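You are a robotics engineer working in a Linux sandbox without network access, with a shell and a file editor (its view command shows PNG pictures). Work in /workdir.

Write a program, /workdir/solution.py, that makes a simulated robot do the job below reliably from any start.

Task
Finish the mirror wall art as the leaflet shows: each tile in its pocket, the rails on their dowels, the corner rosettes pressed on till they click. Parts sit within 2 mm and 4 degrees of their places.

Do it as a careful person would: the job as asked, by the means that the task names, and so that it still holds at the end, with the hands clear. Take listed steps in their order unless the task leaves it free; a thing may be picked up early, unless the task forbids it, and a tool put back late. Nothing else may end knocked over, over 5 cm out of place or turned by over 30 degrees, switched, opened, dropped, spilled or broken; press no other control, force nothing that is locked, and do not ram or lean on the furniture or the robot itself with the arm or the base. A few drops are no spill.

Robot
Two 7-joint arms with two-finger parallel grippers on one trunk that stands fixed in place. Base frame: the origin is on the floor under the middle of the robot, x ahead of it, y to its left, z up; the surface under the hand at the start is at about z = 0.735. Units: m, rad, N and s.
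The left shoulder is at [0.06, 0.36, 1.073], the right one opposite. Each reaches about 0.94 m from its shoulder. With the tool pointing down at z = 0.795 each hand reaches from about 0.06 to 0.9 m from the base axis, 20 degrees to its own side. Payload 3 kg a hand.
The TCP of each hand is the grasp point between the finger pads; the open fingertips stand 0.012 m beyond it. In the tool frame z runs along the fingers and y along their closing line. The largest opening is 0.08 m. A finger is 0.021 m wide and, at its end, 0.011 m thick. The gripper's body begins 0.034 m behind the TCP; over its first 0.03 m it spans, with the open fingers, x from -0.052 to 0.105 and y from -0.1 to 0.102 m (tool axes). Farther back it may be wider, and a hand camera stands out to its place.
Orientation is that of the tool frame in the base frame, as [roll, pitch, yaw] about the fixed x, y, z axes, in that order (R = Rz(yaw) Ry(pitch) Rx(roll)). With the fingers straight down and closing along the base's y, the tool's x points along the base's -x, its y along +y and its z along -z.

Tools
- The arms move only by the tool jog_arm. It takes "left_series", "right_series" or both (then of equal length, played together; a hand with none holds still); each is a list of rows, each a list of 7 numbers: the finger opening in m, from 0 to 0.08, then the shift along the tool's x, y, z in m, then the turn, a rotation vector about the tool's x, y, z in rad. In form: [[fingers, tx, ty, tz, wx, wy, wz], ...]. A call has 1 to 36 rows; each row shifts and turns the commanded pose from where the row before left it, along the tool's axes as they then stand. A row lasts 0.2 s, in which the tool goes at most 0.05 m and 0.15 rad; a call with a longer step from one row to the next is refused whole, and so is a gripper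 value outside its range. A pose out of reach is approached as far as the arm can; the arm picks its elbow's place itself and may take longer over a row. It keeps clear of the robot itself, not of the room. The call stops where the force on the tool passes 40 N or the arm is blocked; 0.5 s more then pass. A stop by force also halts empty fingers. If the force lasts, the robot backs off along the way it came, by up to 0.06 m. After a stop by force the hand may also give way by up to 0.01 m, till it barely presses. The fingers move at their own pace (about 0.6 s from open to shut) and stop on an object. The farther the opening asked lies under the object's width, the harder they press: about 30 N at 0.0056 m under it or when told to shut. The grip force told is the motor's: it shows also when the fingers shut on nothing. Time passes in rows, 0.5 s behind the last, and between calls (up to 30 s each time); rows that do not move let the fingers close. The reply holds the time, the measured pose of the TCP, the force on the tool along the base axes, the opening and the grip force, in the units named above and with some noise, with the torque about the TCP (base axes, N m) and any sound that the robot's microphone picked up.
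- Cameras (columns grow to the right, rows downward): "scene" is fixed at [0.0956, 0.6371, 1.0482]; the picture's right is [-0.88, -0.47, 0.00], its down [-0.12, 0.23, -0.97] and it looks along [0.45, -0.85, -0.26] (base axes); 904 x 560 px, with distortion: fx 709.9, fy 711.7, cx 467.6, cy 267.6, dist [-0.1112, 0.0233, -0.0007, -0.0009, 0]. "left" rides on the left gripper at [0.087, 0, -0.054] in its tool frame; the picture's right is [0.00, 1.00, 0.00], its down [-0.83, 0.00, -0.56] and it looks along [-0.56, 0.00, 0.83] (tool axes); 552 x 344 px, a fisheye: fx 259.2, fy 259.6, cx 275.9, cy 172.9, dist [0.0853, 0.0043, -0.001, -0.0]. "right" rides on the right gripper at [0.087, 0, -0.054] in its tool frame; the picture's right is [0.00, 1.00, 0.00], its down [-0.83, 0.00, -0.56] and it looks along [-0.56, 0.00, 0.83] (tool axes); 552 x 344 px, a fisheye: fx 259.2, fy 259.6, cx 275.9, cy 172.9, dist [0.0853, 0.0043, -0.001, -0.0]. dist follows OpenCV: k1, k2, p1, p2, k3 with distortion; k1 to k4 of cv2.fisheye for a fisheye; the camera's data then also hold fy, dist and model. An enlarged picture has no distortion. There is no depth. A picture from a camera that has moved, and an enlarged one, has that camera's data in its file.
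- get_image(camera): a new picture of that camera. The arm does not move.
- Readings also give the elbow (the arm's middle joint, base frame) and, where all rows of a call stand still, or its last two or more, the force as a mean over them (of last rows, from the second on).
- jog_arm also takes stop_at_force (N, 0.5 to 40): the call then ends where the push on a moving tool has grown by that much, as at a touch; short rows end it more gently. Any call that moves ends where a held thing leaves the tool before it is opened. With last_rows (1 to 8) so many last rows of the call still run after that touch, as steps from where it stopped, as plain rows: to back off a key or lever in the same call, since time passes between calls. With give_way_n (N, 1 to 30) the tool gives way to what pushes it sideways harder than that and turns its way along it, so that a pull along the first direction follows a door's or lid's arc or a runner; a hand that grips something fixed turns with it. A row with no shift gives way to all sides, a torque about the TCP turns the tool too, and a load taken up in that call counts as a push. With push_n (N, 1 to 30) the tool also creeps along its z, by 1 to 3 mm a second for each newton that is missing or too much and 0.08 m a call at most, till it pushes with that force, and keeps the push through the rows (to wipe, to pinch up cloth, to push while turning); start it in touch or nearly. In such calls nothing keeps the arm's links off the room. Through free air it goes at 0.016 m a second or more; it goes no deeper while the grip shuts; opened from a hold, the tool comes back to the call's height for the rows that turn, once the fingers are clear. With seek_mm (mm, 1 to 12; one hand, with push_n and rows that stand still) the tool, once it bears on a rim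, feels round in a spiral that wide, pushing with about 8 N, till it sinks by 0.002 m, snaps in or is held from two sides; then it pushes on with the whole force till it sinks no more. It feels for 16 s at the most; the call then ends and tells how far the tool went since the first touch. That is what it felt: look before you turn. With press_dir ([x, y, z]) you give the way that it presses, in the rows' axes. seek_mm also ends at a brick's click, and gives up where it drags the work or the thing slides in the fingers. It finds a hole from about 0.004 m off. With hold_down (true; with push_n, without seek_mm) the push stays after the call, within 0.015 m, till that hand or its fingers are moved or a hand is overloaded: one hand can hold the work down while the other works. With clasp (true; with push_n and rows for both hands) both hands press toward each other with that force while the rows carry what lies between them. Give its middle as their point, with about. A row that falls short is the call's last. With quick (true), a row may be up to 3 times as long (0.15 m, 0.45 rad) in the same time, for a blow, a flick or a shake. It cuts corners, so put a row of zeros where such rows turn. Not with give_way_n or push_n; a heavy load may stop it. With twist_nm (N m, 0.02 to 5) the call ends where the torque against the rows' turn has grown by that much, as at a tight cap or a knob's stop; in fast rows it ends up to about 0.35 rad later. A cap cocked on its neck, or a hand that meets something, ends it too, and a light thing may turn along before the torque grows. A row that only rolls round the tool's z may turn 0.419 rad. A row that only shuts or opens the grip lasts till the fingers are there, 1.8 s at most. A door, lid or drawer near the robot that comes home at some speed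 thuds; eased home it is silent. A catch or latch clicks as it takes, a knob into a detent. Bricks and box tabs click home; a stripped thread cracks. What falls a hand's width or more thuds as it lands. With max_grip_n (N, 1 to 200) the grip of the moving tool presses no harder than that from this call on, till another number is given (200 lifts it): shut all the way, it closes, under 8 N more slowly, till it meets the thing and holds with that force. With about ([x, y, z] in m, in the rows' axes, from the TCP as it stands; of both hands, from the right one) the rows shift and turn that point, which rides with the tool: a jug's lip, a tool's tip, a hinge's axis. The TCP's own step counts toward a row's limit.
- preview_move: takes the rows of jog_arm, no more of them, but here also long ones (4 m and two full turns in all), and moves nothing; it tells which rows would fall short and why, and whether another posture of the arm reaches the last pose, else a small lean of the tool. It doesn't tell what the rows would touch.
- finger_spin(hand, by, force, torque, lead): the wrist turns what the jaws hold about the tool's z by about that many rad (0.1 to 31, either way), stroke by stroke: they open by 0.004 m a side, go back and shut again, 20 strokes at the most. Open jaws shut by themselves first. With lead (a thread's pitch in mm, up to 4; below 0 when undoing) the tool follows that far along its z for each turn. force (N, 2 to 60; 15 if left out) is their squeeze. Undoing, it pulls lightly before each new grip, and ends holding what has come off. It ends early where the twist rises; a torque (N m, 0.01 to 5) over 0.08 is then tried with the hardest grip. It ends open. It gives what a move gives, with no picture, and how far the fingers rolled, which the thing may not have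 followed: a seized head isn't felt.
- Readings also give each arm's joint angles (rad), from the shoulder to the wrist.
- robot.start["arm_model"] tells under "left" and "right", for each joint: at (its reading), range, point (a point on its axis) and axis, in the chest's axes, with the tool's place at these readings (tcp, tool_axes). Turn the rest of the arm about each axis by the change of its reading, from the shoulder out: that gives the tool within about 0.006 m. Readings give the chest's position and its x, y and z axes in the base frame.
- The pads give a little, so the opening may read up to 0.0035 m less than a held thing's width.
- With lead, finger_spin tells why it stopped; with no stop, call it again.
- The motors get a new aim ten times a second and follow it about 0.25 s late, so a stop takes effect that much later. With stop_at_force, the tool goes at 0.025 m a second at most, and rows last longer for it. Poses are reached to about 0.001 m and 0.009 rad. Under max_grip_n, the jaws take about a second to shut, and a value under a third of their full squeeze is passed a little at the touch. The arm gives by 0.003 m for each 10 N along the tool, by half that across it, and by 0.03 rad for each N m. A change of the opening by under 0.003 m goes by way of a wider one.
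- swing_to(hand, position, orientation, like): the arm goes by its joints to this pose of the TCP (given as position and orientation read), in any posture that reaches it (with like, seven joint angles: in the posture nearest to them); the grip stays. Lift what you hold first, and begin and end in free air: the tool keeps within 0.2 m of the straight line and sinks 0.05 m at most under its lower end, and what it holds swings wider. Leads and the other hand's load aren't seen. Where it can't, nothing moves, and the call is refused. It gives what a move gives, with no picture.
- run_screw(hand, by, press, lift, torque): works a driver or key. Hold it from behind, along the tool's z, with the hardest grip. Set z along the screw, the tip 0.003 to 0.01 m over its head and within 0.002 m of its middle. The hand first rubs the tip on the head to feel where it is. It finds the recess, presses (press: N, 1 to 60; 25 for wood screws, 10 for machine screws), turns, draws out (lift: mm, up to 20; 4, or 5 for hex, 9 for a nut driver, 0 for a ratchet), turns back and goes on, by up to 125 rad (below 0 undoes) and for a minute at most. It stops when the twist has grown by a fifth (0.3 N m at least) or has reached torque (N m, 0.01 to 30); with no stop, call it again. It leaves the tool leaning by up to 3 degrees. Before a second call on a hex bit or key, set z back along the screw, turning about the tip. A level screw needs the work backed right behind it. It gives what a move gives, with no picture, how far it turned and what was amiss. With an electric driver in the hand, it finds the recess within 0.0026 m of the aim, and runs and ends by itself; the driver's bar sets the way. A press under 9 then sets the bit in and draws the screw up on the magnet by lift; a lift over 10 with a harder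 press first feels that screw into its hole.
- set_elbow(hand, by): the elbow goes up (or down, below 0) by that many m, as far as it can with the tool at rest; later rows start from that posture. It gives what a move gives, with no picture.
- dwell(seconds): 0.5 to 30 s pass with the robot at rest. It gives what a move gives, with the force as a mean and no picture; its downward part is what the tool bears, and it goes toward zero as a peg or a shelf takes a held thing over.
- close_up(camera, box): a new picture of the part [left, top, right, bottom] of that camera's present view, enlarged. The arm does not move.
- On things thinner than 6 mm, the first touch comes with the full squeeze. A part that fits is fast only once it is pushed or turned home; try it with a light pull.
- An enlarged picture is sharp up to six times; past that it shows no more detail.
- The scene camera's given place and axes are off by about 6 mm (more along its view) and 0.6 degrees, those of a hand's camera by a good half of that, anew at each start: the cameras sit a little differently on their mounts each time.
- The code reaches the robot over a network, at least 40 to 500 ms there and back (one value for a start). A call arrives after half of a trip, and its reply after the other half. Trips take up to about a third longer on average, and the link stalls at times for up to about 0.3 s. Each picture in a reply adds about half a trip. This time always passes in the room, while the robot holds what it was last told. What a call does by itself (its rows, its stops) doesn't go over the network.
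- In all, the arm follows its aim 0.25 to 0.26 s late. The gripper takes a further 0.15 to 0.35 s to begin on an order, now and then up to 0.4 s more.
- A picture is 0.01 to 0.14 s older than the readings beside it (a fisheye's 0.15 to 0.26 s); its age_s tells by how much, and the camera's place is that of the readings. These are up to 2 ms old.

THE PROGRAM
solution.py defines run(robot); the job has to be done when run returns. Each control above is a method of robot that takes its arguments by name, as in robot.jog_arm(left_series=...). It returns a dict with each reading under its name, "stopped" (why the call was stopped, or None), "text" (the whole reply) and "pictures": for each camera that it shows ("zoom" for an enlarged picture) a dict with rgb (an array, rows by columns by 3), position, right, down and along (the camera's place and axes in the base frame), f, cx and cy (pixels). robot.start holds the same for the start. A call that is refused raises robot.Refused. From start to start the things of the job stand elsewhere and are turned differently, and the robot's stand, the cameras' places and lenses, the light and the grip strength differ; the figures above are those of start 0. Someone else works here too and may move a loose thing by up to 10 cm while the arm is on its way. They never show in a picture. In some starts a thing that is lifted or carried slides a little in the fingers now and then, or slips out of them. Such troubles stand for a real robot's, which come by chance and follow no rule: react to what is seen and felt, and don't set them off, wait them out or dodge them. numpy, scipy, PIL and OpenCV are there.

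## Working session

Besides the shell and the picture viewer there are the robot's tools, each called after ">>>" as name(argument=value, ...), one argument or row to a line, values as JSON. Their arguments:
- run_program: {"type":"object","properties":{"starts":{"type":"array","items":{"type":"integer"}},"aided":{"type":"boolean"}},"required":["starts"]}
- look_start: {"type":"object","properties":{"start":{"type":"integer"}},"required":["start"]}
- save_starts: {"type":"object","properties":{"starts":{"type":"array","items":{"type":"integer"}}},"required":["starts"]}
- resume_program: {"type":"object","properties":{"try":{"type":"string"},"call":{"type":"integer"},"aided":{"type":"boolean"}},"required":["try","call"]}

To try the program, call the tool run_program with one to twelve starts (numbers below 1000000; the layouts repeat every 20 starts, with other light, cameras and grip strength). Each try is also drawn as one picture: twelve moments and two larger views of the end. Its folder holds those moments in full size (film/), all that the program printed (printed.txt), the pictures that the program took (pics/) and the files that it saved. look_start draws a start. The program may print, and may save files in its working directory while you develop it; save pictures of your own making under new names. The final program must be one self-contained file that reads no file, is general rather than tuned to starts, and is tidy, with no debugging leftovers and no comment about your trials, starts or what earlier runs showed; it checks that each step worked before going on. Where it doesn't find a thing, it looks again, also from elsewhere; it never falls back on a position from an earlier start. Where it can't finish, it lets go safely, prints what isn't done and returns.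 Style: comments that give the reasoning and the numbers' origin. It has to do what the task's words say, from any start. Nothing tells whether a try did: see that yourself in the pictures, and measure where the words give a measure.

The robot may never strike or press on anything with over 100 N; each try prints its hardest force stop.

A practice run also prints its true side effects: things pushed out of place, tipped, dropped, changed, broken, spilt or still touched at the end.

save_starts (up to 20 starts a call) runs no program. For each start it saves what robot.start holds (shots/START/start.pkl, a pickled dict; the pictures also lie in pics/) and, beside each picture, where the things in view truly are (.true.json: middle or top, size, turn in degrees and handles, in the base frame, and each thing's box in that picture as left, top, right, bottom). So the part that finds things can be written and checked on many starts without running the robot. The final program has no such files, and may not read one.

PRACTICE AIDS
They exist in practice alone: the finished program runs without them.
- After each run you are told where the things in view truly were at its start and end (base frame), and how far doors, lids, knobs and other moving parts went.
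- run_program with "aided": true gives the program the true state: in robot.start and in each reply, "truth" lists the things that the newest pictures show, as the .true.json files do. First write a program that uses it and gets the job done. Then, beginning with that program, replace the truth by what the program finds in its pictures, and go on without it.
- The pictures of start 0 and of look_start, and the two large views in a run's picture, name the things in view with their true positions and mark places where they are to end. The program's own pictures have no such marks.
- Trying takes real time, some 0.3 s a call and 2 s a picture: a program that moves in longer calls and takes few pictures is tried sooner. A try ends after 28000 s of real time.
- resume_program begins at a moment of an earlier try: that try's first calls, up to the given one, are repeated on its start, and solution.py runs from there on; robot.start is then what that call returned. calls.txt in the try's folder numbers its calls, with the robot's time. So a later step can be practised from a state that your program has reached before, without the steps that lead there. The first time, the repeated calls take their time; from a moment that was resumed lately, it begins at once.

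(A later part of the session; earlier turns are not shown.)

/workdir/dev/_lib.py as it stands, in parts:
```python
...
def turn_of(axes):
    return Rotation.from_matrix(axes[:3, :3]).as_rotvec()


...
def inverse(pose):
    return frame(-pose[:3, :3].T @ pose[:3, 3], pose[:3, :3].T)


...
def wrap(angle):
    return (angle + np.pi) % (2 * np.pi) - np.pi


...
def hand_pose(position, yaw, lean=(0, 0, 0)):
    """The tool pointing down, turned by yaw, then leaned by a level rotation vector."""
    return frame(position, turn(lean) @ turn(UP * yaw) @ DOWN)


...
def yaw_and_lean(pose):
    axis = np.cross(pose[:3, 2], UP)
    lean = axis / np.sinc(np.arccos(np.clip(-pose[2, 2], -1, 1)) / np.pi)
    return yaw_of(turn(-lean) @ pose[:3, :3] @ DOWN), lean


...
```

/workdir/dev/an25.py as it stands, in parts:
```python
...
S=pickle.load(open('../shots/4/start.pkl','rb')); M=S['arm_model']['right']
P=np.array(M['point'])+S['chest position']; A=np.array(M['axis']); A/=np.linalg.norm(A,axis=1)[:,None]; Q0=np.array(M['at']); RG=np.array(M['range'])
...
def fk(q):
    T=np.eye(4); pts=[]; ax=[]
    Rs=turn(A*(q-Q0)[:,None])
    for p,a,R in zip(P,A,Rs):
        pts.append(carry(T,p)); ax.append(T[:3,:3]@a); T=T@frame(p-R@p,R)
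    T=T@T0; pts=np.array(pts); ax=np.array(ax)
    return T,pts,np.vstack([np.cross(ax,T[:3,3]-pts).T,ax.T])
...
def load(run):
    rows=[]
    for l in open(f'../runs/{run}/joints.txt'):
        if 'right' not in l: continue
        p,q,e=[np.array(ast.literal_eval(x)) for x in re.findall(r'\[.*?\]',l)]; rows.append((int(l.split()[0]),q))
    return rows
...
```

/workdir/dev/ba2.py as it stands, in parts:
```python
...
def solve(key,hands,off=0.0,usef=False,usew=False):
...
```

```bash
cd /workdir; cat src/c_vision.py src/d_survey.py
```

```text
# ---------------------------------------------------------------- pictures

# A hand camera's place and axes (right, down, along) in the tool's frame, as the robot gives them.
MOUNT = frame((0.0868, 0, -0.054), np.array([[0, 1, 0], [-0.8269, 0, -0.5624], [-0.5624, 0, 0.8269]]).T)
MOUNT[:3, :3] = turn(turn_of(MOUNT))


@functools.lru_cache
def finger_solids(opening, margin=0.0):
    """The two fingers in the tool's frame: 21 mm wide, 11 mm thick at the tip, thicker toward the hand."""
    levels = [(12 * MM + margin, 11 * MM), (-25 * MM, 21 * MM), (-34 * MM, 24 * MM)]
    return [Solid([(x * (10.5 * MM + margin), side * y, z) for x in (-1, 1) for z, thick in levels
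                   for y in (opening / 2 - margin, opening / 2 + thick + margin)]) for side in (-1, 1)]


class View:
    """An enlarged picture (it has no distortion) with the pose of the tool that took it."""

    def __init__(self, picture, tool, mount, opening):
        self.rgb = np.asarray(picture["rgb"], np.float32)
        # The root evens out the contrast between the black tiles and the glare of the mirrors.
        self.tone = cv2.GaussianBlur(16 * np.sqrt(self.rgb + 4), (0, 0), 0.7)
        self.logs = np.log(cv2.GaussianBlur(self.rgb, (0, 0), 1.0) + 6)
        self.f = picture["f"]
        self.centre = np.array([picture["cx"], picture["cy"]]) - 0.5
        self.tool, self.mount, self.opening = tool, mount, opening

    @property
    def camera(self):
        return self.tool @ self.mount

    def pixels(self, seen):
        """Pixels of points that are given in the camera's frame."""
        return self.centre + self.f * seen[..., :2] / np.maximum(seen[..., 2:], 0.01)

    def project(self, points):
        return self.pixels(carry(inverse(self.camera), points))

    def inside(self, pixels, border=0):
        return ((pixels >= border) & (pixels <= np.array(self.rgb.shape[1::-1]) - 1 - border)).all(-1)

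    def on_level(self, pixels, z):
        """Where the rays through these pixels meet the height z."""
        rays = (np.asarray(pixels, float) - self.centre) / self.f
        rays = np.concatenate([rays, np.ones_like(rays[..., :1])], -1) @ self.camera[:3, :3].T
        return self.camera[:3, 3] + rays * (z - self.camera[2, 3]) / np.minimum(rays[..., 2:], -1e-3)

    def fingers(self):
        return [solid.at(self.tool) for solid in finger_solids(self.opening, 1.5 * MM)]

    def open_edges(self, model, pose, covers=()):
        """The model's edges that are in the picture and neither behind itself nor behind the covers."""
        middles = carry(pose, model.edges.mean(1))
        ends = self.project(carry(pose, model.edges))
        seen = self.inside(ends, 4).all(1) & (np.linalg.norm(ends[:, 1] - ends[:, 0], axis=1) > 1.5)
        for solid in [solid.at(pose) for solid in model.solids] + list(covers):
            seen &= ~solid.hides(self.camera[:3, 3], middles)
        return model.edges[seen]

    def slopes(self, ends, reach):
        """How steeply the colour changes across short lines, every half pixel up to reach to either side."""
        along = ends[:, 1] - ends[:, 0]
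        across = along[:, ::-1] * [-1, 1] / np.linalg.norm(along, axis=1)[:, None]
        offsets = np.arange(-2 * reach - 1, 2 * reach + 2) / 2
        spots = ends[:, None, 0] + along[:, None] * np.linspace(0.1, 0.9, 7)[:, None]
        spots = (spots[:, :, None] + across[:, None, None] * offsets[:, None]).astype(np.float32)
        tones = cv2.remap(self.tone, spots.reshape(-1, len(offsets), 2), None, cv2.INTER_LINEAR,
                          borderMode=cv2.BORDER_REPLICATE).reshape(len(ends), 7, -1, 3).mean(1)
        return np.linalg.norm(tones[:, 2:] - tones[:, :-2], axis=2), across


def strength(slope, faint):
    """Between 0 and 1, so that one glaring edge counts no more than one that is just clear."""
    return slope ** 2 / (slope ** 2 + faint ** 2)


def fit_pose(view, model, pose, spread, span=(), covers=None):
    """Corrects a thing's pose till its edges lie on those in the picture.

    spread tells how far off the pose may be, as shifts and turns along the thing's own axes.
    A grid search as wide as span comes first, because the two lines of a bevel would trap a plain
    descent. Returns the pose and the match: the share of the edges that the picture confirms.
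    """
    edges = view.open_edges(model, pose, view.fingers() if covers is None else covers)
    if len(edges) < 8:
        return pose, 0.0
    start, numbers = inverse(view.camera) @ pose, np.zeros(6)

    def measure(edges, reach):
        """The picture's edges near each piece: their weight, their offset, and how the piece moves."""
        ends, *moved = [view.pixels(carry(start @ nudge(numbers + step), edges))
                        for step in 1e-5 * np.eye(7, 6, -1)]
        slope, across = view.slopes(ends, reach)
        left, middle, right = slope[:, :-2], slope[:, 1:-1], slope[:, 2:]
        bend = np.minimum(left - 2 * middle + right, -1e-6)
        where = (np.arange(1, 4 * reach) - 2 * reach + np.clip((left - right) / (2 * bend), -0.5, 0.5)) / 2
        # A weak ripple beside a strong edge is only that edge's fringe.
        fringe = np.sqrt(middle / (ndimage.maximum_filter1d(middle, 9, axis=1) + 1e-6))
        peaks = np.where((middle >= left) & (middle > right), strength(middle, model.faint) * fringe, 0)
        return peaks, where, np.einsum("kec,ec->ek", (np.array(moved) - ends).mean(2) / 1e-5, across)

    def nearest(peaks, where, expected, width):
        votes = peaks * np.exp(-0.5 * ((where - expected[:, None]) / width) ** 2)
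        best = np.arange(len(votes)), votes.argmax(1)
        return where[best], votes[best]

    searched, few = np.flatnonzero(span), edges[::1 + len(edges) // 200]
    span = np.array(span, float)[searched]
    while len(searched):
        pixels = np.abs(measure(few, 1)[2][:, searched]) * span
        reach, typical = int(min(pixels.sum(1).max(), 150)) + 4, np.percentile(pixels, 80, axis=0) + 1e-6
        step = 1.2
        while np.prod(2 * np.ceil(typical / step) + 1) > 20000:
            step *= 1.2
        counts = np.ceil(typical / step).astype(int)
        grid = np.stack(np.meshgrid(*[np.linspace(-1, 1, 2 * n + 1) for n in counts]), -1).reshape(-1, len(span)) * span
        peaks, _, gain = measure(few, reach)
        wide = ndimage.gaussian_filter1d(ndimage.maximum_filter1d(peaks, 2 * int(step) + 1, axis=1), step, axis=1)
        columns = np.rint(2 * gain[:, searched] @ grid.T).astype(int) + 2 * reach - 1
        scores = np.take_along_axis(wide, columns.clip(0, wide.shape[1] - 1), 1).mean(0)
        # Along edges whose ends are out of sight all places score alike; there the nearest wins.
        numbers[searched] += grid[(scores - 0.02 * np.linalg.norm(grid / span, axis=1)).argmax()]
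        if step < 1.8:
            break
        span *= 2.0 / counts.clip(4)
    stiffness = np.maximum(spread, 1e-6) ** -2.0
    for widths in ((2.5, 2.0, 1.5), (1.2, 1.0, 1.0, 1.0)):
        peaks, where, gain = measure(edges, 8)
        change = np.zeros(6)
        for width in widths:
            offset, weight = nearest(peaks, where, gain @ change, width)
            change = np.linalg.solve(gain.T @ (gain * weight[:, None]) + np.diag(stiffness),
                                     gain.T @ (offset * weight) - numbers * stiffness)
        numbers += change
    return pose @ nudge(numbers), float(nearest(peaks, where, gain @ change, 1.2)[1].mean())


def sliding(shift, yaw, lift=0.0, tilt=0.0):
    """The six numbers of spread or span for a thing that stands upright."""
    return np.array([shift, shift, lift, tilt, tilt, yaw])


def calibrate(sightings, panel, doubt):
    """The camera's true mount and the panel's pose, from the panel's poses as single views have them.

    doubt tells how far off the given pose of the panel may be. Also returns the error left, in pixels.
    """
    marks = PANEL.edges[::12, 0]

    def unpack(numbers):
        return MOUNT @ nudge(numbers[:6]), panel @ flat(*numbers[6:], z=0)

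    def errors(numbers):
        true_mount, true_panel = unpack(numbers)
        wrong = [numbers / np.repeat([4 * MM, 0.01, doubt], 3)]
        for view, pose in sightings:
            seen = view.project(carry(pose, marks))
            predicted = view.pixels(carry(inverse(view.tool @ true_mount) @ true_panel, marks))
            wrong.append((predicted - seen)[view.inside(seen)].ravel())
        return np.concatenate(wrong)

    result = least_squares(errors, np.zeros(9), x_scale=MM)
    return *unpack(result.x), float(np.sqrt(np.mean(result.fun[9:] ** 2)))


def search(view, shapes, spot, radius, yaw=0.0, swing=np.pi):
    """Tries each shape at each place and turn near a spot; returns (match, shape, pose), the best first.

    The picture is laid flat at the height of the shapes' shoulder, where a part's outline is the same
    wherever it stands. Each cell of that map tells how strong an edge it holds in each of 12 directions.
    """
    cell, fine, level = 1 * MM, 3, TABLE + 0.85 * shapes[0].height
    steps = int(radius / cell)
    half = steps + int((max(shape.radius for shape in shapes) + 2 * shapes[0].height) / cell)
    axis = (np.arange(fine * (2 * half + 1)) - fine * half - fine // 2) * cell / fine
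    x, y = np.meshgrid(spot[0] + axis, spot[1] + axis)
    pixels = view.project(np.stack([x, y, np.full_like(x, level)], -1)).astype(np.float32)
    laid = cv2.remap(view.tone, pixels, None, cv2.INTER_CUBIC, borderMode=cv2.BORDER_REPLICATE)
    eye = view.camera[:3, 3]
    pixel = np.linalg.norm(eye - [*spot[:2], level]) / view.f / (cell / fine)
    dx, dy = (cv2.Sobel(laid, cv2.CV_32F, *order, scale=max(pixel, 0.7) / 8) for order in ((1, 0), (0, 1)))
    cos2, sin2 = (cv2.GaussianBlur(part.sum(2), (0, 0), 1.2) for part in (dx * dx - dy * dy, 2 * dx * dy))
    sharp, angle = strength(np.hypot(cos2, sin2) ** 0.5, 3.0), np.arctan2(sin2, cos2) / 2
    maps = np.array([cv2.resize(sharp * np.exp(-16 * np.sin(angle - k * np.pi / 12) ** 2), (2 * half + 1,) * 2,
                                interpolation=cv2.INTER_AREA) for k in range(12)], np.float32)
    windows = np.lib.stride_tricks.sliding_window_view(maps, (2 * steps + 1,) * 2, axis=(1, 2))
    found = []
    for shape in shapes:
        reach = min(swing, shape.period / 2)
        yaws = yaw + np.linspace(-reach, reach, 1 + int(2 * reach * shape.radius / (2 * MM)))
        axes, lever = turn(yaws[:, None] * UP), np.array([*spot[:2], TABLE]) - eye
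        hidden = np.any([solid.hides(-lever @ axes, shape.edges.mean(1)) for solid in shape.solids], 0)
        ends = np.einsum("yij,epj->yepi", axes, shape.edges) + lever
        ends = ends[..., :2] * (level - eye[2]) / ends[..., 2:] - lever[:2]
        along = ends[:, :, 1] - ends[:, :, 0]
        directions = np.rint(np.arctan2(along[..., 0], -along[..., 1]) * 12 / np.pi).astype(int) % 12
        cells = (np.rint(ends.mean(2) / cell).astype(int) + half - steps).clip(0, 2 * (half - steps))
        scores = np.array([windows[directions[k, seen], cells[k, seen, 1], cells[k, seen, 0]].mean(0)
                           for k, seen in enumerate(~hidden)])
        k, row, column = np.unravel_index(scores.argmax(), scores.shape)
        found.append((scores.max(), shape, flat(*(spot[:2] + (np.array([column, row]) - steps) * cell), yaws[k])))
    refined = []
    for _, shape, pose in sorted(found, key=lambda item: -item[0])[:5]:
        swing = 2.5 * MM / shape.radius if shape.period else 0
        pose, match = fit_pose(view, shape, pose, sliding(3 * MM, 2 * swing, 0.3 * MM), sliding(2 * MM, swing))
        refined.append((match, shape, pose))
    return sorted(refined, key=lambda item: -item[0])


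# ---------------------------------------------------------------- the table and what is on it

CELL = 1.5 * MM                                    # about one pixel of an overview
PLAN = np.stack(np.meshgrid(np.arange(0.1, 1.1, CELL), np.arange(-0.85, 0.55, CELL), [TABLE], indexing="ij"), -1)[:, :, 0]
LEAFLET = (0.42, 0.125, 0.29, 0.22)                # width, set-back and height of the top, depth of the foot
GOOD = 0.55                                        # a part's own shape matches by 0.65 to 0.95, others by less
TALLEST = 40 * MM                                  # nothing loose on the table is higher than a rosette


def blue_level(views):
    """The ratio of blue to red that parts the blue table from the warm room, for this camera and light."""
    blue = np.concatenate([(view.logs[..., 2] - view.logs[..., 0]).ravel() for view in views]).clip(-0.35, 0.5)
    level = 0.0
    for _ in range(10):
        level = (blue[blue > level].mean() + blue[blue <= level].mean()) / 2
    return level


def bare_table(view, level):
    """Which pixels show the bare table. Black and silver are nearly neutral, so they are
    told by their difference from the table around them."""
    logs = view.logs
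    bare = logs[..., 2] - logs[..., 0] > level
    for _ in range(2):
        weight = bare.astype(np.float32)
        around = cv2.blur(logs * weight[..., None], (61, 61)) / (cv2.blur(weight, (61, 61))[..., None] + 1e-6)
        off = logs - around
        bare &= (off[..., 2] - off[..., 0] > -0.09) & (np.abs(off.mean(2)) < 0.4)
    return bare


def silhouette(view, points):
    """The pixels that the hull of these points covers."""
    mask = np.zeros(view.rgb.shape[:2], np.uint8)
    pixels = view.project(points).clip(-1e4, 1e4)
    return cv2.fillConvexPoly(mask, cv2.convexHull(np.rint(pixels).astype(np.int32)), 1) > 0


def in_sight(view):
    """The pixels that the fingers leave free."""
    return ~np.any([silhouette(view, solid.corners) for solid in view.fingers()], 0)


def lay_flat(view, mask):
    """A mask of pixels as a mask on the plan of the table."""
    return cv2.remap(mask.astype(np.uint8), view.project(PLAN).astype(np.float32), None, cv2.INTER_NEAREST) > 0


class Room:
    """The table's edges, the wall at its right end and the leaflets, from a set of overviews."""

    def __init__(self, views):
        self.level = blue_level(views)
        seen = np.any([lay_flat(view, in_sight(view)) for view in views], 0)
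        bare = np.any([lay_flat(view, in_sight(view) & bare_table(view, self.level)) for view in views], 0)
        labels, _ = ndimage.label(cv2.morphologyEx(bare.astype(np.uint8), cv2.MORPH_OPEN, np.ones((3, 3))))
        sizes = np.bincount(labels[labels > 0])
        table = labels == sizes.argmax()
        # Parts hide the table's edges in places, so the outermost rows and columns count.
        self.front = np.percentile(PLAN[table.argmax(0)[table.any(0)], 0, 0], 30) - CELL / 2
        self.end = np.percentile(PLAN[0, table.argmax(1)[table.any(1)], 1], 25) - CELL / 2
        self.top = (PLAN[..., 0] > self.front) & (PLAN[..., 1] > self.end)
        self.bare, self.seen = bare & self.top, seen
        self.wall = block((-1, 2), (-2, self.end - 2 * MM), (0, 2))       # the table stands 2 mm off it
        self.slab = block((-1, 2), (-2, 2), (0, TABLE))
        # Where a thing may be stood: on the table, 25 mm from its edges and from all that is out of sight.
        table = cv2.morphologyEx(table.astype(np.uint8), cv2.MORPH_CLOSE, np.ones((61, 61)))
        self.inland = cv2.erode(table, np.ones((33, 33))) > 0
        self.leaflets = []

    def panel_guess(self):
        """Where a covered patch of the panel's size has bare table all round it."""
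        covered = cv2.resize(np.where(self.seen & self.top, 1.0 - 2 * self.bare, 0).astype(np.float32), None,
                             fx=0.5, fy=0.5, interpolation=cv2.INTER_AREA)
        axis = np.arange(-70, 71) * 2 * CELL
        spots = np.stack(np.meshgrid(axis, axis, [TABLE], indexing="ij"), -1)[:, :, 0]
        best = -np.inf, None
        for yaw in np.radians(np.arange(-180, 0, 3)):
            out = (np.abs(carry(inverse(flat(0, 0, yaw)), spots)[..., :2]) - np.array(BASE[:2]) * MM).max(-1)
            inner, rim = out < 0, (out > 3 * MM) & (out < 18 * MM)
            scores = cv2.filter2D(covered, -1, (inner / inner.sum() - rim / rim.sum()).astype(np.float32),
                                  borderType=cv2.BORDER_CONSTANT)
            row, column = np.unravel_index(scores.argmax(), scores.shape)
            if scores.max() > best[0]:
                best = scores.max(), flat(*PLAN[2 * row, 2 * column, :2] + CELL / 2, yaw)
        return best[1]

    def find_leaflets(self, panel):
        """A leaflet's lower edge is a long straight line with bare table before it and none behind it."""
        depth = int(0.06 / CELL)
        covered = ~self.bare & self.seen & ~near_panel(panel, PLAN, 0.03)
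        behind = ndimage.minimum_filter1d(covered | ~self.seen, depth, axis=0, origin=-(depth // 2))
        points = PLAN[1:][behind[1:] & covered[1:] & self.bare[:-1]]
        self.leaflets, (width, back, height, foot) = [], LEAFLET
        while len(points):
            votes = []
            for yaw in np.radians(np.arange(-25, 25, 0.25)):
                offsets = np.sort(points @ heading(yaw))
                counts = np.searchsorted(offsets, offsets + 3 * CELL) - np.arange(len(offsets))
                votes.append((counts.max(), yaw, offsets[counts.argmax()] + 1.5 * CELL))
            count, yaw, offset = max(votes)
            if count * CELL < 0.08:
                break
            edge = flat(*(offset * heading(yaw))[:2], yaw)
            local = carry(inverse(edge), points)
            on_line = np.flatnonzero(np.abs(local[:, 0]) < 3 * CELL)
            on_line = on_line[local[on_line, 1].argsort()]
            run = max(np.split(on_line, np.flatnonzero(np.diff(local[on_line, 1]) > 0.05) + 1), key=len)
            ends = local[run[[0, -1]], 1]
            points = np.delete(points, run, 0)
            if len(run) * CELL < 0.08:
                continue
            # What is missing of its width lies at the end that is out of sight, or else at either.
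            hidden = np.array([not self.has(self.seen, carry(edge, (0, end + side * 0.02, 0)))
                               for end, side in zip(ends, (-1, 1))])
            missing = max(0.0, width - (ends[1] - ends[0]))
            ends += np.array([-1, 1]) * (missing * hidden if hidden.any() else min(missing, 0.04))
            corners = [(x, y, z) for y in ends for x, z in ((-2 * MM, 0), (back, height), (foot, height), (foot, 0))]
            self.leaflets.append(Solid(carry(edge, corners)))

    @staticmethod
    def has(mask, points):
        """Looks points up in a mask on the plan."""
        cells = np.rint((np.asarray(points)[..., :2] - PLAN[0, 0, :2]) / CELL).astype(int)
        cells = cells.clip(0, np.array(mask.shape) - 1)
        return mask[cells[..., 0], cells[..., 1]]


def near_panel(panel, points, margin):
    return (np.abs(carry(inverse(panel), points)[..., :2]) < np.array(BASE[:2]) * MM + margin).all(-1)


class Thing:
    """Something loose. Its shape is a guess until a close look has settled it; None is no part of ours."""

    def __init__(self, guesses, solid=None):
        self.guesses, self.settled, self.looks = guesses, False, 0
        self.match, self.shape, self.pose = guesses[0] if guesses else (0.0, None, None)
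        self.solid = solid or self.shape.hull.at(self.pose)

    @property
    def spot(self):
        return self.solid.corners.mean(0)

    def stands_at(self, pose):
        self.pose, self.solid = pose, self.shape.hull.at(pose)


def colour_odds(view, shape, pose):
    """What the colour takes off a match. The mirror tops may show anything, so it counts only mildly."""
    logs, corners = view.logs, carry(pose, shape.corners)
    inner = silhouette(view, corners)
    around = silhouette(view, corners.mean(0) + 1.8 * (corners - corners.mean(0))) & ~inner
    if inner.sum() < 20 or around.sum() < 20:
        return 0.0
    off = logs[inner] - np.median(logs[around], 0)
    gold = np.clip((-np.percentile(off[:, 2] - off[:, 0], 10) - 0.45) / 0.2, 0, 1)
    dark = np.clip((-np.percentile(off.mean(1), 35) - 0.1) / 0.4, 0, 1)
    return {"gold": 0.15 * (1 - gold), "black": 0.15 * gold + 0.08 * (1 - dark),
            "silver": 0.15 * gold + 0.08 * dark}[shape.colour]


def identify(view, shapes, spot, radius, yaw=0.0, swing=np.pi):
    """The likeliest shapes and poses of the thing near a spot, as (match, shape, pose)."""
    found = []
    for _, group in itertools.groupby(shapes, lambda shape: shape.kind):
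        found += search(view, list(group), spot, radius, yaw, swing)
    # A short rail's edges fit a long rail as well, but a long one's fit a short rail only by two thirds.
    return sorted([(match - colour_odds(view, shape, pose) + 0.1 * (shape.name == "long rail"), shape, pose)
                   for match, shape, pose in found], key=lambda item: -item[0])


def find_things(views, room, model, panel, shapes):
    """Explains every patch of the overviews that is not bare table, the best seen first."""
    patches = []
    for view in views:
        spots = view.on_level(np.indices(view.rgb.shape[1::-1]).T, TABLE)
        free = in_sight(view) & (spots[..., 0] > room.front + 2 * MM) & (spots[..., 1] > room.end + 2 * MM)
        for solid in room.leaflets + [solid.at(panel) for solid in model.solids]:
            free &= ~ndimage.binary_dilation(silhouette(view, solid.corners), iterations=3)
        mask = ndimage.binary_fill_holes(free & ~bare_table(view, room.level))
        mask = cv2.morphologyEx(mask.astype(np.uint8), cv2.MORPH_OPEN, np.ones((5, 5)))
        labels, count = ndimage.label(mask)
        cut = ndimage.binary_dilation(~in_sight(view), iterations=3, border_value=1)
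        for label in range(1, count + 1):
            patch = labels == label
            slant = apart(spots[patch].mean(0), view.camera[:3, 3])
            patches.append((slant + (patch & cut).any(), view, patch))
    things = []
    for _, view, patch in sorted(patches, key=lambda item: item[0]):
        for _ in range(4):
            for thing in things:
                if view.inside(view.project(thing.spot), -150):
                    outline = silhouette(view, thing.solid.corners)
                    patch = patch & (cv2.dilate(outline.astype(np.uint8), np.ones((9, 9))) == 0)
            labels, count = ndimage.label(cv2.morphologyEx(patch.astype(np.uint8), cv2.MORPH_OPEN, np.ones((7, 7))))
            if not count:
                break
            largest = labels == np.bincount(labels[labels > 0]).argmax()
            if largest.sum() * ((view.camera[2, 3] - TABLE) / view.f) ** 2 < 250 * MM ** 2:   # under half the least tile
                break
            things.append(explain(view, largest, shapes))
    return things


def explain(view, patch, shapes):
    """The thing that makes a patch of pixels, or the best part of it."""
    points = view.on_level(np.argwhere(patch)[:, ::-1], TABLE + 10 * MM)
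    middle, (_, axes) = points.mean(0), np.linalg.eigh(np.cov(points[:, :2].T))
    width, length = np.ptp(points[:, :2] @ axes, axis=0)
    rails = [shape for shape in shapes if shape.kind == "rail"]
    if length > 0.12 and rails:
        extra = max(0.0, width - 0.03)             # two rails may have run together
        guesses = identify(view, rails, middle, 12 * MM + extra / 2, np.arctan2(*axes[::-1, 1]), 0.06 + extra / length)
    else:
        radius = min(10 * MM + max(0.0, length - 0.07) / 2, 0.04)
        guesses = identify(view, [shape for shape in shapes if shape.kind != "rail"], middle, radius)

    def overlap(shape, pose):
        outline = silhouette(view, carry(pose, shape.corners))
        return (outline & patch).sum() / (outline | patch).sum()

    # The other kit's parts match some edges of ours, but not their whole outline.
    guesses = sorted([(match - 0.5 * max(0.0, 0.75 - overlap(shape, pose)), shape, pose)
                      for match, shape, pose in guesses], key=lambda item: -item[0])
    return Thing(guesses, None if guesses and guesses[0][0] > GOOD else column(points, TABLE, TABLE + TALLEST))
```

```bash
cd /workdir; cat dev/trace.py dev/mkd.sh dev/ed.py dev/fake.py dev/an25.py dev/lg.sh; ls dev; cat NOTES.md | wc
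```

```text
# ======== development tracing (not part of the final program)
import pickle,time
_T=[0.0]; _N=[0]; _C=[0]
def _f(x):
    if isinstance(x,np.ndarray): return (np.r_[x[:3,3]*1e3,np.degrees(yaw_of(x))].round(1).tolist() if x.shape==(4,4) else x.round(3).tolist())
    if isinstance(x,(float,np.floating)): return round(float(x),3)
    if isinstance(x,Thing): return f"<{x.shape and x.shape.name} {x.match:.2f} {x.spot[:2].round(3).tolist()}>"
    if isinstance(x,Seat): return f"seat{SEATS.index(x)}"
    if isinstance(x,Shape): return x.name
    if isinstance(x,Arm): return x.side
    if isinstance(x,View): return f"v{x.n}"
    if isinstance(x,Model): return 'panel'
    if isinstance(x,(list,tuple)): return [_f(y) for y in x[:7]]
    if isinstance(x,Solid): return 's'
    return x
def log(*a):
    with open('log.txt','a') as f: print(f"{_T[0]:.0f}s c{_C[0]}",*[_f(x) for x in a],file=f)
def six(T): return np.r_[T[:3,3]*1e3,np.degrees(turn_of(T))].round(1).tolist()
_look=Arm.look
def look(self,points=None):
    v=_look(self,points); _N[0]+=1; v.n=_N[0]; _C[0]+=1
    pickle.dump(dict(rgb=cv2.imencode('.png',v.rgb.astype(np.uint8))[1],f=v.f,cx=v.centre[0]+.5,cy=v.centre[1]+.5,tool=v.tool,mount=v.mount,opening=v.opening,held=self.held if self.load else None,panel=_J[0].panel,filled=[SEATS.index(s) for s in _J[0].filled]),open(f'v{v.n}.pkl','wb'))
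    return v
Arm.look=look
_read=Arm.read
def read(self,reply):
    _read(self,reply); _T[0]=reply['time']; self.reply=reply
    if reply.get('truth'): _TR[0]=reply['truth']
    if reply is not self.robot.start: _C[0]+=1
    if reply.get('stopped') and 'changed by as much' not in reply['stopped']: log('   STOP',reply['stopped'][:150],self.pose,self.opening)
    with open('joints.txt','a') as f: print(_C[0],round(_T[0]),self.side,_f(self.pose),reply[self.side+'_joint angles'],reply[self.side+'_elbow'],file=f)
    if reply.get('heard'): log('   heard',reply['heard'])
_TR=[None]
Arm.read=read
_cf=Arm.can_follow
def can_follow(self,*goals):
    r=_cf(self,*goals); _C[0]+=1
    if not r: log('   cannot follow',self.side,[round(self.strain(g),2) for g in goals],[round(self.wrist_yaw(g),2) for g in goals])
    return r
Arm.can_follow=can_follow
_lower=Arm.lower
def lower(self,depth,force,step=MM):
    z=self.position[2]; r=_lower(self,depth,force,step); log('    lower',round(depth*1e3,1),force,'->',r,round((z-self.position[2])*1e3,1),self.reply[self.side+'_ft_force']); return r
Arm.lower=lower
_fit=fit_pose; _Q=[0]
def fit_pose(view,model,pose,*a,**k):
    p,m=_fit(view,model,pose,*a,**k)
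    if not _Q[0]: log('    fit',view,model,m,six(inverse(pose)@p))
    return p,m
_search=search
def search(*a,**k):
    _Q[0]+=1
    try: return _search(*a,**k)
    finally: _Q[0]-=1
_J=[None]
def _wrap(name,before=True,after=None):
    old=getattr(Job,name)
    def new(self,*a,**k):
        _J[0]=self
        if before: log(name,*a)
        try: r=old(self,*a,**k)
        except Trouble as t:
            if name in('mount_next','survey','free_hands'): log('TROUBLE',str(t))
            raise
        if after: after(self,r,*a)
        return r
    setattr(Job,name,new)
def _dump(j,r):
    log(' room',j.room.front,j.room.end,len(j.room.leaflets),j.panel,' '.join(_f(t) for t in j.things if t.match>0.4),len(j.things))
    pickle.dump(dict(panel=j.panel,end=j.room.end,inland=np.packbits(j.room.inland),leaflets=[l.corners for l in j.room.leaflets],things=[([(m,s.name,p) for m,s,p in t.guesses],t.solid.corners) for t in j.things]),open(f'survey{j.surveys}.pkl','wb'))
_wrap('survey',after=_dump); _wrap('mount_next',False); _wrap('free_hands',False)
_wrap('inspect',False,lambda j,r,t:log(' inspect',f'v{_N[0]}',t,t.settled,t.pose if t.pose is not None else '',[(round(float(m),2),s.name) for m,s,_ in t.guesses[1:2]]))
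_wrap('calibrate',False,lambda j,r,arm,*a:log(' mount',six(inverse(MOUNT)@arm.mount)))
_wrap('take',after=lambda j,r,arm,*a:log('  held',six(arm.held)[:3],'lean',np.linalg.norm(yaw_and_lean(arm.pose)[1]),arm.opening,arm.reply[arm.side+'_grip_force']))
_wrap('push_home',False,lambda j,r,seat,goal:log('  push',r,six(inverse(goal)@j.right.pose@j.right.held)))
_wrap('check',False,lambda j,r,seat:log('  check',seat,r))
for _n in ('insert','set_down','drag','bring_near'): _wrap(_n)

def _state(j):
    def arm(a): return dict(mount=None if a.mount is MOUNT else a.mount,offset=a.offset,reply={k:v for k,v in a.reply.items() if k!='pictures'},grip=a.grip)
    r=j.room
    return dict(start={k:v for k,v in j.right.robot.start.items()},panel=j.panel,filled=[SEATS.index(s) for s in j.filled],surveys=j.surveys,working=j.working.side,
        left=arm(j.left),right=arm(j.right),room={k:(np.packbits(v) if getattr(v,'dtype',0)==bool else v) for k,v in r.__dict__.items() if k not in('wall','slab','leaflets')},
        leaflets=[l.corners for l in r.leaflets],wall=r.wall.corners,
        things=[([(m,s.name,p) for m,s,p in t.guesses],t.solid.corners,t.settled,t.looks,t.match,t.shape and t.shape.name,t.pose) for t in j.things],c=_C[0],n=_N[0])
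_mn=Job.mount_next
def _mount_next(self,step):
    s=_state(self)
    if not os.path.exists('start.pkl'): pickle.dump(s['start'],open('start.pkl','wb'))
    del s['start']; pickle.dump(s,open(f'state{_C[0]}.pkl','wb')); log('state',len(self.filled))
    return _mn(self,step)
import os
Job.mount_next=_mount_next
class _Proxy:
    def __init__(s,r,start): s.__dict__.update(_r=r,start=start)
    def __getattr__(s,k): return getattr(s._r,k)
def _restore(robot,path):
    s=pickle.load(open(path,'rb')); start=pickle.load(open(os.path.dirname(path)+'/start.pkl','rb'))
    j=Job(_Proxy(robot,start)); _J[0]=j; names={x.name:x for x in SHAPES}
    j.panel,j.filled,j.surveys,j.working=s['panel'],[SEATS[i] for i in s['filled']],s['surveys'],getattr(j,s['working'])
    for a in (j.left,j.right):
        z=s[a.side]; a.mount=MOUNT if z['mount'] is None else z['mount']; a.read(z['reply']); a.grip=z['grip']
    j.room=r=Room.__new__(Room)
    for k,v in s['room'].items(): setattr(r,k,np.unpackbits(v)[:PLAN.shape[0]*PLAN.shape[1]].reshape(PLAN.shape[:2])>0 if getattr(v,'dtype',0)==np.uint8 else v)
    r.wall=Solid(s['wall']); r.slab=block((-1,2),(-2,2),(0,TABLE)); r.leaflets=[Solid(c) for c in s['leaflets']]
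    for g,c,settled,looks,m,name,pose in s['things']:
        t=Thing([(a,names[b],p) for a,b,p in g],Solid(c)); t.settled,t.looks,t.match,t.shape,t.pose=settled,looks,m,names.get(name),pose; j.things.append(t)
    _C[0],_N[0]=s['c'],s['n']
    pickle.dump(start,open('start.pkl','wb'))
    return j
_sw=Arm.untwist
def untwist(self):
    q=self.joints; _sw(self); log('   untwist',np.round(q,1).tolist(),'->',np.round(self.joints,1).tolist())
Arm.untwist=untwist
_heed=Arm.heed
def heed(self,reply,may_stop=False):
    try: return _heed(self,reply,may_stop)
    finally:
        if self.elbow_room<0.01: log('   ELBOW',self.elbow_room,self.pose,np.round(self.joints,1).tolist())
Arm.heed=heed
#!/bin/bash
# development build: program + tracing (+ optional extra file)
cat /workdir/src/[a-y]_*.py /workdir/dev/trace.py ${1:+/workdir/dev/$1.py} > /workdir/solution.py && python3 -c "import ast;ast.parse(open('/workdir/solution.py').read())"
def rep(path,*pairs):
    path='/workdir/src/'+path; s=open(path).read()
    for a,b in zip(pairs[::2],pairs[1::2]):
        assert s.count(a)==1,(s.count(a),a)
        s=s.replace(a,b)
    open(path,'w').write(s)
def cut(path,a,b,new):
    "replace from the start of a up to the start of b (b None: to the end)"
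    path='/workdir/src/'+path; s=open(path).read()
    assert s.count(a)==1,(s.count(a),a)
    i=s.index(a); k=len(s) if b is None else s.index(b,i+1)
    open(path,'w').write(s[:i]+new+s[k:])
from lib import *
import json,time
class Fake:
    class Refused(Exception): pass
    def __init__(s,n): s.start=pickle.load(open(f'../shots/{n}/start.pkl','rb'))
def truth(n):
    out={}
    for c in ('scene','left','right'):
        t=json.load(open(f'../shots/{n}/pics/000_{c}.true.json'))
        t=t if isinstance(t,list) else t.get('things',t)
        for x in t: out[(x['name'],tuple(x.get('centre') or x.get('middle')))]=x
    return list(out.values())
from lib import *
import re,ast,sys
S=pickle.load(open('../shots/4/start.pkl','rb')); M=S['arm_model']['right']
P=np.array(M['point'])+S['chest position']; A=np.array(M['axis']); A/=np.linalg.norm(A,axis=1)[:,None]; Q0=np.array(M['at']); RG=np.array(M['range'])
T0=frame(np.array(M['tcp'])+S['chest position'],turn(turn_of(np.array(M['tool_axes']).T)))
def fk(q):
    T=np.eye(4); pts=[]; ax=[]
    Rs=turn(A*(q-Q0)[:,None])
    for p,a,R in zip(P,A,Rs):
        pts.append(carry(T,p)); ax.append(T[:3,:3]@a); T=T@frame(p-R@p,R)
    T=T@T0; pts=np.array(pts); ax=np.array(ax)
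    return T,pts,np.vstack([np.cross(ax,T[:3,3]-pts).T,ax.T])
def sim(q,goal,W=np.ones(7),k=0,rest=None):
    T=fk(q)[0]; (y0,l0),(y1,l1)=yaw_and_lean(T),yaw_and_lean(goal); by=wrap(y1-y0)
    n=int(max(np.linalg.norm(goal[:3,3]-T[:3,3])/.01,(abs(by)+np.linalg.norm(l1-l0))/.03))+1
    for s in np.r_[np.arange(1,n+1)/n,1,1]:
        G=hand_pose(T[:3,3]+(goal[:3,3]-T[:3,3])*s,y0+by*s,l0+(l1-l0)*s); C,_,J=fk(q)
        e=np.r_[G[:3,3]-C[:3,3],turn_of(G[:3,:3]@C[:3,:3].T)]
        Ji=(W[:,None]*J.T)@np.linalg.inv(J@(W[:,None]*J.T)+1e-6*np.eye(6)); q=q+Ji@e
    return q
def load(run):
    rows=[]
    for l in open(f'../runs/{run}/joints.txt'):
        if 'right' not in l: continue
        p,q,e=[np.array(ast.literal_eval(x)) for x in re.findall(r'\[.*?\]',l)]; rows.append((int(l.split()[0]),q))
    return rows
if __name__=='__main__':
  rows=load('026_start24'); out=[]
  for (c0,q0),(c1,q1) in zip(rows,rows[1:]):
    T0_,T1=fk(q0)[0],fk(q1)[0]
    d=np.linalg.norm(T0_[:3,3]-T1[:3,3])+.25*np.linalg.norm(turn_of(inverse(T0_)@T1))
    if d<0.1 or d>0.36: continue
    q=sim(q0,T1); out.append(np.abs(q-q1).max())
    if len(out)<45: print(c1,round(d,2),'dq',(q1-q0).round(2),'err',(q-q1).round(2),'q',q1.round(1))
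  print(len(out),np.percentile(out,[25,50,75,90,100]).round(2))
#!/bin/bash
# short log of the runs with this prefix
for d in /workdir/runs/$1*; do echo == $(basename $d); grep -v "fit \|lower\|state\|mount\|held\| room \|insert\|inspect\|check .* True\|heard snap" $d/log.txt | cut -c1-${2:-170}; done
_lib.py
an13.py
an14.py
an14b.py
an14c.py
an14d.py
an14e.py
an15.py
an15b.py
an15c.py
an20.py
an21.py
an22.py
an23.py
an24.py
an25.py
ba.py
ba2.py
base.py
bev.py
cal.pkl
cal.py
ed.py
fake.py
geo.py
geo2.py
geo3.py
geo4.py
kin.py
lg.sh
lib.py
m0.png
m12.png
m6.png
mk.sh
mkd.sh
mont.py
o.png
o2.png
obs.pkl
panel_ortho.png
plan.py
pockets.pkl
res.py
st.py
sv.py
t.png
t2.png
tiles.pkl
trace.py
tt.py
views.pkl
x.pkl
x1.py
x2.py
x3.py
x4.py
xbase.py
xdrag.py
xprev.py
xrails.py
xswing.py
     24     793    4839
```

```bash
cd /workdir; cat dev/lib.py; cat dev/xrails.py; cat dev/plan.py | head -60; ls runs | tail -20; cd dev; python3 -c "
from an25 import *
print(RG.round(3)); print(P.round(3)); print(A.round(2)); print(Q0)
print(S['chest axes'], [k for k in S if k!='pictures'])
"
```

```text
import glob,os,sys,pickle
_src=''.join(open(f).read() for f in sorted(glob.glob('/workdir/src/[a-y]_*.py')))
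open('/workdir/dev/_lib.py','w').write(_src)
from _lib import *
import sv
from mont import mont
def mk(z,mount=None):
    cam=frame(z['position'],turn(turn_of(np.c_[z['right'],z['down'],z['along']])))
    return View(z,cam@inverse(MOUNT),MOUNT.copy() if mount is None else mount,0.08)
def draw(view,items,scale=1):
    im=cv2.resize(view.rgb[:,:,::-1].astype(np.uint8),None,fx=scale,fy=scale,interpolation=cv2.INTER_CUBIC)
    for model,pose,*c in items:
        for e in (view.project(carry(pose,view.open_edges(model,pose)))+.5)*scale-.5:
            a,b=e[0]*.7+e[1]*.3,e[0]*.3+e[1]*.7
            cv2.line(im,tuple(np.rint(a*16).astype(int)),tuple(np.rint(b*16).astype(int)),c[0] if c else (0,0,255),1,cv2.LINE_AA,4)
    return im[::-1,::-1].copy()
STARTS=[0,1,3,8,22,24,25,26,27,29,31,32,33,34,35,36]
def ld(path):
    z=pickle.load(open(path,'rb')); z['rgb']=cv2.imdecode(z['rgb'],1); return View(z,z['tool'],z['mount'],z['opening']),z
def six(T): return np.r_[T[:3,3]*1e3,np.degrees(turn_of(T))].round(2)
SEATS[:]=[s for s in SEATS if s.step>=5]
_drag=Job.drag
def drag(self,arm,thing,tool,opening,shift):
    def truth():
        r=arm.robot.get_image(camera='scene'); c=[t for t in r.get('truth',[]) if thing.shape.kind in t['name']]
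        t=min(c,key=lambda t:apart(t['centre'],thing.spot)); return t['centre'],t['yaw'],t['tilt']
    log('lean',np.linalg.norm(yaw_and_lean(tool)[1]),self.margin(hand_solids(tool,opening),self.obstacles(thing))*1e3,truth()); _drag(self,arm,thing,tool,opening,shift); log('  dragged',truth())
Job.drag=drag
from lib import *
def plan(path,scale=900):
    z=pickle.load(open(path,'rb'))
    im=np.full((int(1.0*scale),int(1.4*scale),3),255,np.uint8)
    def px(p): p=np.atleast_2d(p); return np.rint(np.c_[(0.55-p[:,1])*scale,(1.1-p[:,0])*scale]).astype(np.int32)
    inl=np.unpackbits(z['inland'])[:PLAN.shape[0]*PLAN.shape[1]].reshape(PLAN.shape[:2])>0
    q=px(PLAN[inl]).clip(0,[im.shape[1]-1,im.shape[0]-1]); im[q[:,1],q[:,0]]=(255,230,200)
    for l in z['leaflets']: cv2.polylines(im,[cv2.convexHull(px(l))],True,(0,0,255),1); cv2.line(im,*map(tuple,px(l[[0,4]])),(0,0,255),3)
    cv2.polylines(im,[px(carry(z['panel'],ring(rectangle(.149,.109),0)))],True,(0,0,0),1)
    cv2.line(im,*map(tuple,px([[0,z['end']],[1.1,z['end']]])),(0,0,0),2)
    for g,c in z['things']:
        good=g and g[0][0]>GOOD
        cv2.polylines(im,[cv2.convexHull(px(c))],True,(0,140,0) if good else (200,0,200),1)
        if g: cv2.putText(im,f"{g[0][1][0]}{g[0][1][-7:].replace(' ','')} {g[0][0]:.2f}",tuple(px(c.mean(0))[0]+[-30,-18]),0,.35,(0,0,0))
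    return im
if __name__=='__main__': cv2.imwrite('o.png',plan(sys.argv[1]))
014_start22
014_start25
015_start22
016_start22
016_start24
017_start22
017_start24
018_start22
019_start22
019_start24
020_start24
021_start18
021_start24
022_start18
023_start18
024_start18
024_start24
025_start18
026_start18
026_start24
[[-2.862  2.862]
 [-1.728  1.728]
 [-2.862  2.862]
 [ 0.105  3.037]
 [-2.862  2.862]
 [-0.576  3.124]
 [-3.648  2.077]]
[[ 0.06  -0.36   1.073]
 [ 0.06  -0.36   1.073]
 [-0.048 -0.339  1.369]
 [ 0.028 -0.353  1.398]
 [ 0.386 -0.421  1.252]
 [ 0.386 -0.421  1.252]
 [ 0.473 -0.438  1.145]]
[[ 0.    0.    1.  ]
 [ 0.19  0.98  0.  ]
 [-0.34  0.07  0.94]
 [ 0.19  0.98 -0.  ]
 [ 0.81 -0.15 -0.56]
 [ 0.19  0.98  0.  ]
 [-0.    0.   -1.  ]]
[-1.91990e-01 -3.55000e-01  5.59000e-03  2.51956e+00  2.27000e-03
  9.77380e-01 -1.87970e-01]
[[1.0, 0.0, 0.0], [0.0, 1.0, 0.0], [0.0, 0.0, 1.0]] ['stopped', 'text', 'time', 'left_position', 'left_orientation', 'left_ft_force', 'left_wrist_torque', 'left_grip_width', 'left_grip_force', 'left_joint angles', 'left_elbow', 'right_position', 'right_orientation', 'right_ft_force', 'right_wrist_torque', 'right_grip_width', 'right_grip_force', 'right_joint angles', 'right_elbow', 'chest position', 'chest axes', 'arm_model']
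```

View /workdir/start0/pics/000_scene.png

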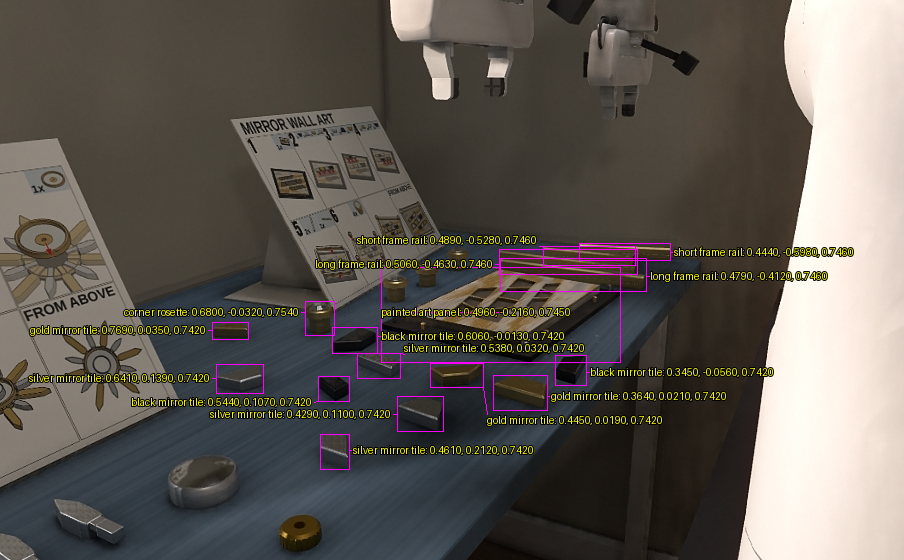

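```bash
cd /workdir/dev; cat > an26.py <<'E'
from an25 import *
import glob
def simc(q,goal,step=.01,damp=1e-6,pad=0.0):
    T=fk(q)[0]; (y0,l0),(y1,l1)=yaw_and_lean(T),yaw_and_lean(goal); by=wrap(y1-y0)
    n=int(max(np.linalg.norm(goal[:3,3]-T[:3,3])/step,(abs(by)+np.linalg.norm(l1-l0))/(3*step)))+1
    for s in np.r_[np.arange(1,n+1)/n,1,1,1]:
        G=hand_pose(T[:3,3]+(goal[:3,3]-T[:3,3])*s,y0+by*s,l0+(l1-l0)*s)
        for it in range(2):
            C,_,J=fk(q)
            e=np.r_[G[:3,3]-C[:3,3],turn_of(G[:3,:3]@C[:3,:3].T)]
            d=J.T@np.linalg.solve(J@J.T+damp*np.eye(6),e)
            out=(q+d<RG[:,0]+pad)|(q+d>RG[:,1]-pad)
            if out.any():
                d0=(np.clip(q+d,RG[:,0]+pad,RG[:,1]-pad)-q)*out; J2=J*~out
                d=d0+J2.T@np.linalg.solve(J2@J2.T+1e-4*np.eye(6),e-J@d0)
            q=np.clip(q+d,RG[:,0],RG[:,1])
    return q,np.linalg.norm(fk(q)[0][:3,3]-goal[:3,3])
k=0
for run in sorted(glob.glob('../runs/*/joints.txt')):
    rows=load(run.split('/')[2])
    for (c0,q0),(c1,q1) in zip(rows,rows[1:]):
        m=np.minimum(q1-RG[:,0],RG[:,1]-q1)
        T0_,T1=fk(q0)[0],fk(q1)[0]
        d=np.linalg.norm(T0_[:3,3]-T1[:3,3])+.25*np.linalg.norm(turn_of(inverse(T0_)@T1))
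        if m.min()<0.03 and d>0.015:
            q,e=simc(q0,T1); k+=1
            if k<60: print(run.split('/')[2],c1,'j',m.argmin()+1,round(m.min(),3),'d',round(d,2),'dq',(q1-q0).round(2),'err',(q-q1).round(2),round(e*1e3))
print(k)
E
python3 an26.py
```

```text
017_start22 418 j 7 -0.016 d 0.44 dq [ 0.83  0.78 -0.9   0.07 -0.96 -0.82  0.76] err [ 0.01  0.   -0.    0.    0.02 -0.   -0.02] 0
022_start18 3 j 6 -0.002 d 0.12 dq [ 1.43  0.56 -1.68 -0.07 -2.23 -0.94  2.05] err [-2.42 -1.65  3.17  0.22  3.67  1.79 -2.94] 26
022_start18 5 j 7 -0.016 d 0.79 dq [-0.54 -0.01  0.58 -0.    0.18  0.    3.03] err [ 1.49 -0.17 -1.69 -0.04 -0.78  0.09 -5.74] 0
022_start18 7 j 7 0.018 d 0.12 dq [ 1.   -0.4  -1.16  0.12 -2.33  0.85  2.23] err [-0.16  0.47  0.23 -0.55  2.56 -0.95 -2.59] 0
023_start18 36 j 7 -0.003 d 0.79 dq [-0.33 -0.02  0.36 -0.    0.11  0.01  3.07] err [ 1.55 -0.16 -1.75 -0.04 -0.8   0.09 -5.73] 0
024_start18 87 j 4 0.002 d 0.33 dq [ 1.14 -0.78 -1.44  0.08 -0.09  0.45  0.8 ] err [-0.01  0.01  0.02  0.    0.01 -0.01 -0.01] 0
024_start24 65 j 4 0.026 d 0.28 dq [ 0.68 -0.8  -0.67  0.02  0.18  0.66  0.35] err [-0.01  0.    0.01  0.    0.   -0.   -0.  ] 0
025_start18 4 j 7 0.002 d 0.65 dq [-0.07  0.06 -0.18  0.01  0.03 -0.07  1.92] err [-0. -0.  0.  0. -0. -0.  0.] 0
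025_start18 14 j 4 0.004 d 0.08 dq [-0.45 -0.15  0.75  0.14  0.75 -0.03 -0.44] err [ 0.02  0.02 -0.03  0.   -0.03 -0.01  0.02] 0
025_start18 18 j 4 0.002 d 0.63 dq [-0.01 -0.15  0.32  0.29  0.66 -0.15 -2.35] err [ 0.01  0.01 -0.02  0.   -0.01 -0.01  0.01] 0
026_start24 99 j 4 0.009 d 0.28 dq [ 1.01 -0.07 -0.5   0.08 -0.26  0.12  0.12] err [-0.21  0.    0.22  0.    0.04 -0.02 -0.03] 0
026_start24 172 j 4 0.021 d 0.18 dq [ 0.57 -0.46 -0.44  0.4  -1.04 -0.04  1.16] err [ 0.17 -0.01 -0.19 -0.   -0.07  0.    0.05] 0
026_start24 503 j 4 0.016 d 0.27 dq [ 0.08 -0.03  0.05  0.06 -0.41  0.05 -0.63] err [-0.01  0.    0.01  0.    0.01 -0.   -0.  ] 0
026_start24 504 j 4 0.007 d 0.23 dq [ 0.19  0.08 -0.06  0.01 -0.31  0.17 -0.49] err [-0.14  0.02  0.14  0.01  0.05 -0.08 -0.02] 0
026_start24 541 j 7 0.011 d 0.03 dq [-0.04  0.07  0.03 -0.05 -0.25  0.01  0.26] err [ 0.  0. -0. -0. -0.  0.  0.] 0
15
```

```bash
cd /workdir/dev; grep -l "Fake" *.py; cat an23.py | head -50; echo ----; cat an24.py | head -50; ls ../runs/*/survey1.pkl
```

```text
fake.py
from lib import *
import glob
mid=PANEL.edges.mean(1)/MM
face=PANEL.edges[mid[:,2]>20]
def base(x,y,z,zb): return chop(sides(ring(rectangle(x,y),z)*MM)+sides(ring(rectangle(x,y),zb)*MM),7*MM),Solid(np.vstack([ring(rectangle(x,y),zz)*MM for zz in (0,z)]))
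data=[]
for run in ['016_start22','016_start24','015_start22','014_start25']:
  for f in sorted(glob.glob(f'../runs/{run}/v*.pkl'),key=lambda s:int(s.split('/v')[-1][:-4])):
    v,zz=ld(f)
    if zz.get('panel') is None or np.allclose(v.mount,MOUNT) or 'filled' not in zz: continue
    if apart(v.tool[:3,3],zz['panel'][:3,3])>0.14 or v.tool[2,3]>1.0: continue
    data.append((v,zz))
rng=np.random.default_rng(0)
wr=[[flat(*(heading(rng.uniform(0,7))*rng.uniform(.008,.06))[:2],rng.normal()*.03,0) for _ in range(4)] for _ in data]
for name,(be,bs),tiles in (('old',base(149,109,8,0),1),('new',base(148.4,108.4,9.4,0),1),('new notiles',base(148.4,108.4,9.4,0),0),('new2',base(148.5,108.5,9,0),0)):
    T=[];W=[];D=[]
    for (v,zz),ws in zip(data,wr):
        seats=[SEATS[i] for i in zz['filled']]
        cov=v.fingers()+([block((-.035,.035),(-.016,.016),(0,.02)).at(v.tool)] if zz.get('held') is not None else [])
        pw=panel_with(seats)
        model=Model(np.vstack([face,be]+([pw.edges[len(PANEL.edges):]] if tiles else [])),[bs]+pw.solids[1:],7)
        p,m=fit_pose(v,model,zz['panel'],sliding(2*MM,0.01),sliding(4*MM,0.015),cov); T.append(m); D.append(six(inverse(zz['panel'])@p)[[0,1,5]])
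        W+=[fit_pose(v,model,zz['panel']@w,sliding(2*MM,0.01),sliding(4*MM,0.015),cov)[1] for w in ws]
    print(name,len(T),'true',np.sort(T)[:8].round(2),np.median(T).round(2),'wrong',np.sort(W)[-8:].round(2),np.median(W).round(2),np.abs(D).max(0),np.std(D,0).round(2))
----
import re,ast,numpy as np,sys
for run in sys.argv[1:]:
    rows=[]
    for l in open(f'../runs/{run}/joints.txt'):
        if 'right' not in l: continue
        c=int(l.split()[0]); p,q,e=[np.array(ast.literal_eval(x)) for x in re.findall(r'\[.*?\]',l)]
        s=np.array([.06,-.36,1.073]); w=p[:3]/1e3+[0,0,.207]
        n=(w-s)/np.linalg.norm(w-s); side=np.cross([0,0,1],n); side/=np.linalg.norm(side); up=np.cross(n,side)
        rows.append((c,p,q,e,np.arctan2((e-s)@side,(e-s)@up)))
    last=None
    for c,p,q,e,sw in rows:
        if last is None or np.abs(p-last).max()>40: print(c,p.round().astype(int).tolist(),'q1,2,3,4,7',q[[0,1,2,3,6]].round(1).tolist(),'ey',e[1].round(2),'sw',sw.round(2))
        last=p
../runs/016_start22/survey1.pkl
../runs/016_start24/survey1.pkl
../runs/017_start22/survey1.pkl
../runs/017_start24/survey1.pkl
../runs/019_start22/survey1.pkl
../runs/019_start24/survey1.pkl
../runs/021_start18/survey1.pkl
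../runs/021_start24/survey1.pkl
../runs/023_start18/survey1.pkl
../runs/024_start18/survey1.pkl
../runs/024_start24/survey1.pkl
../runs/026_start18/survey1.pkl
../runs/026_start24/survey1.pkl
```

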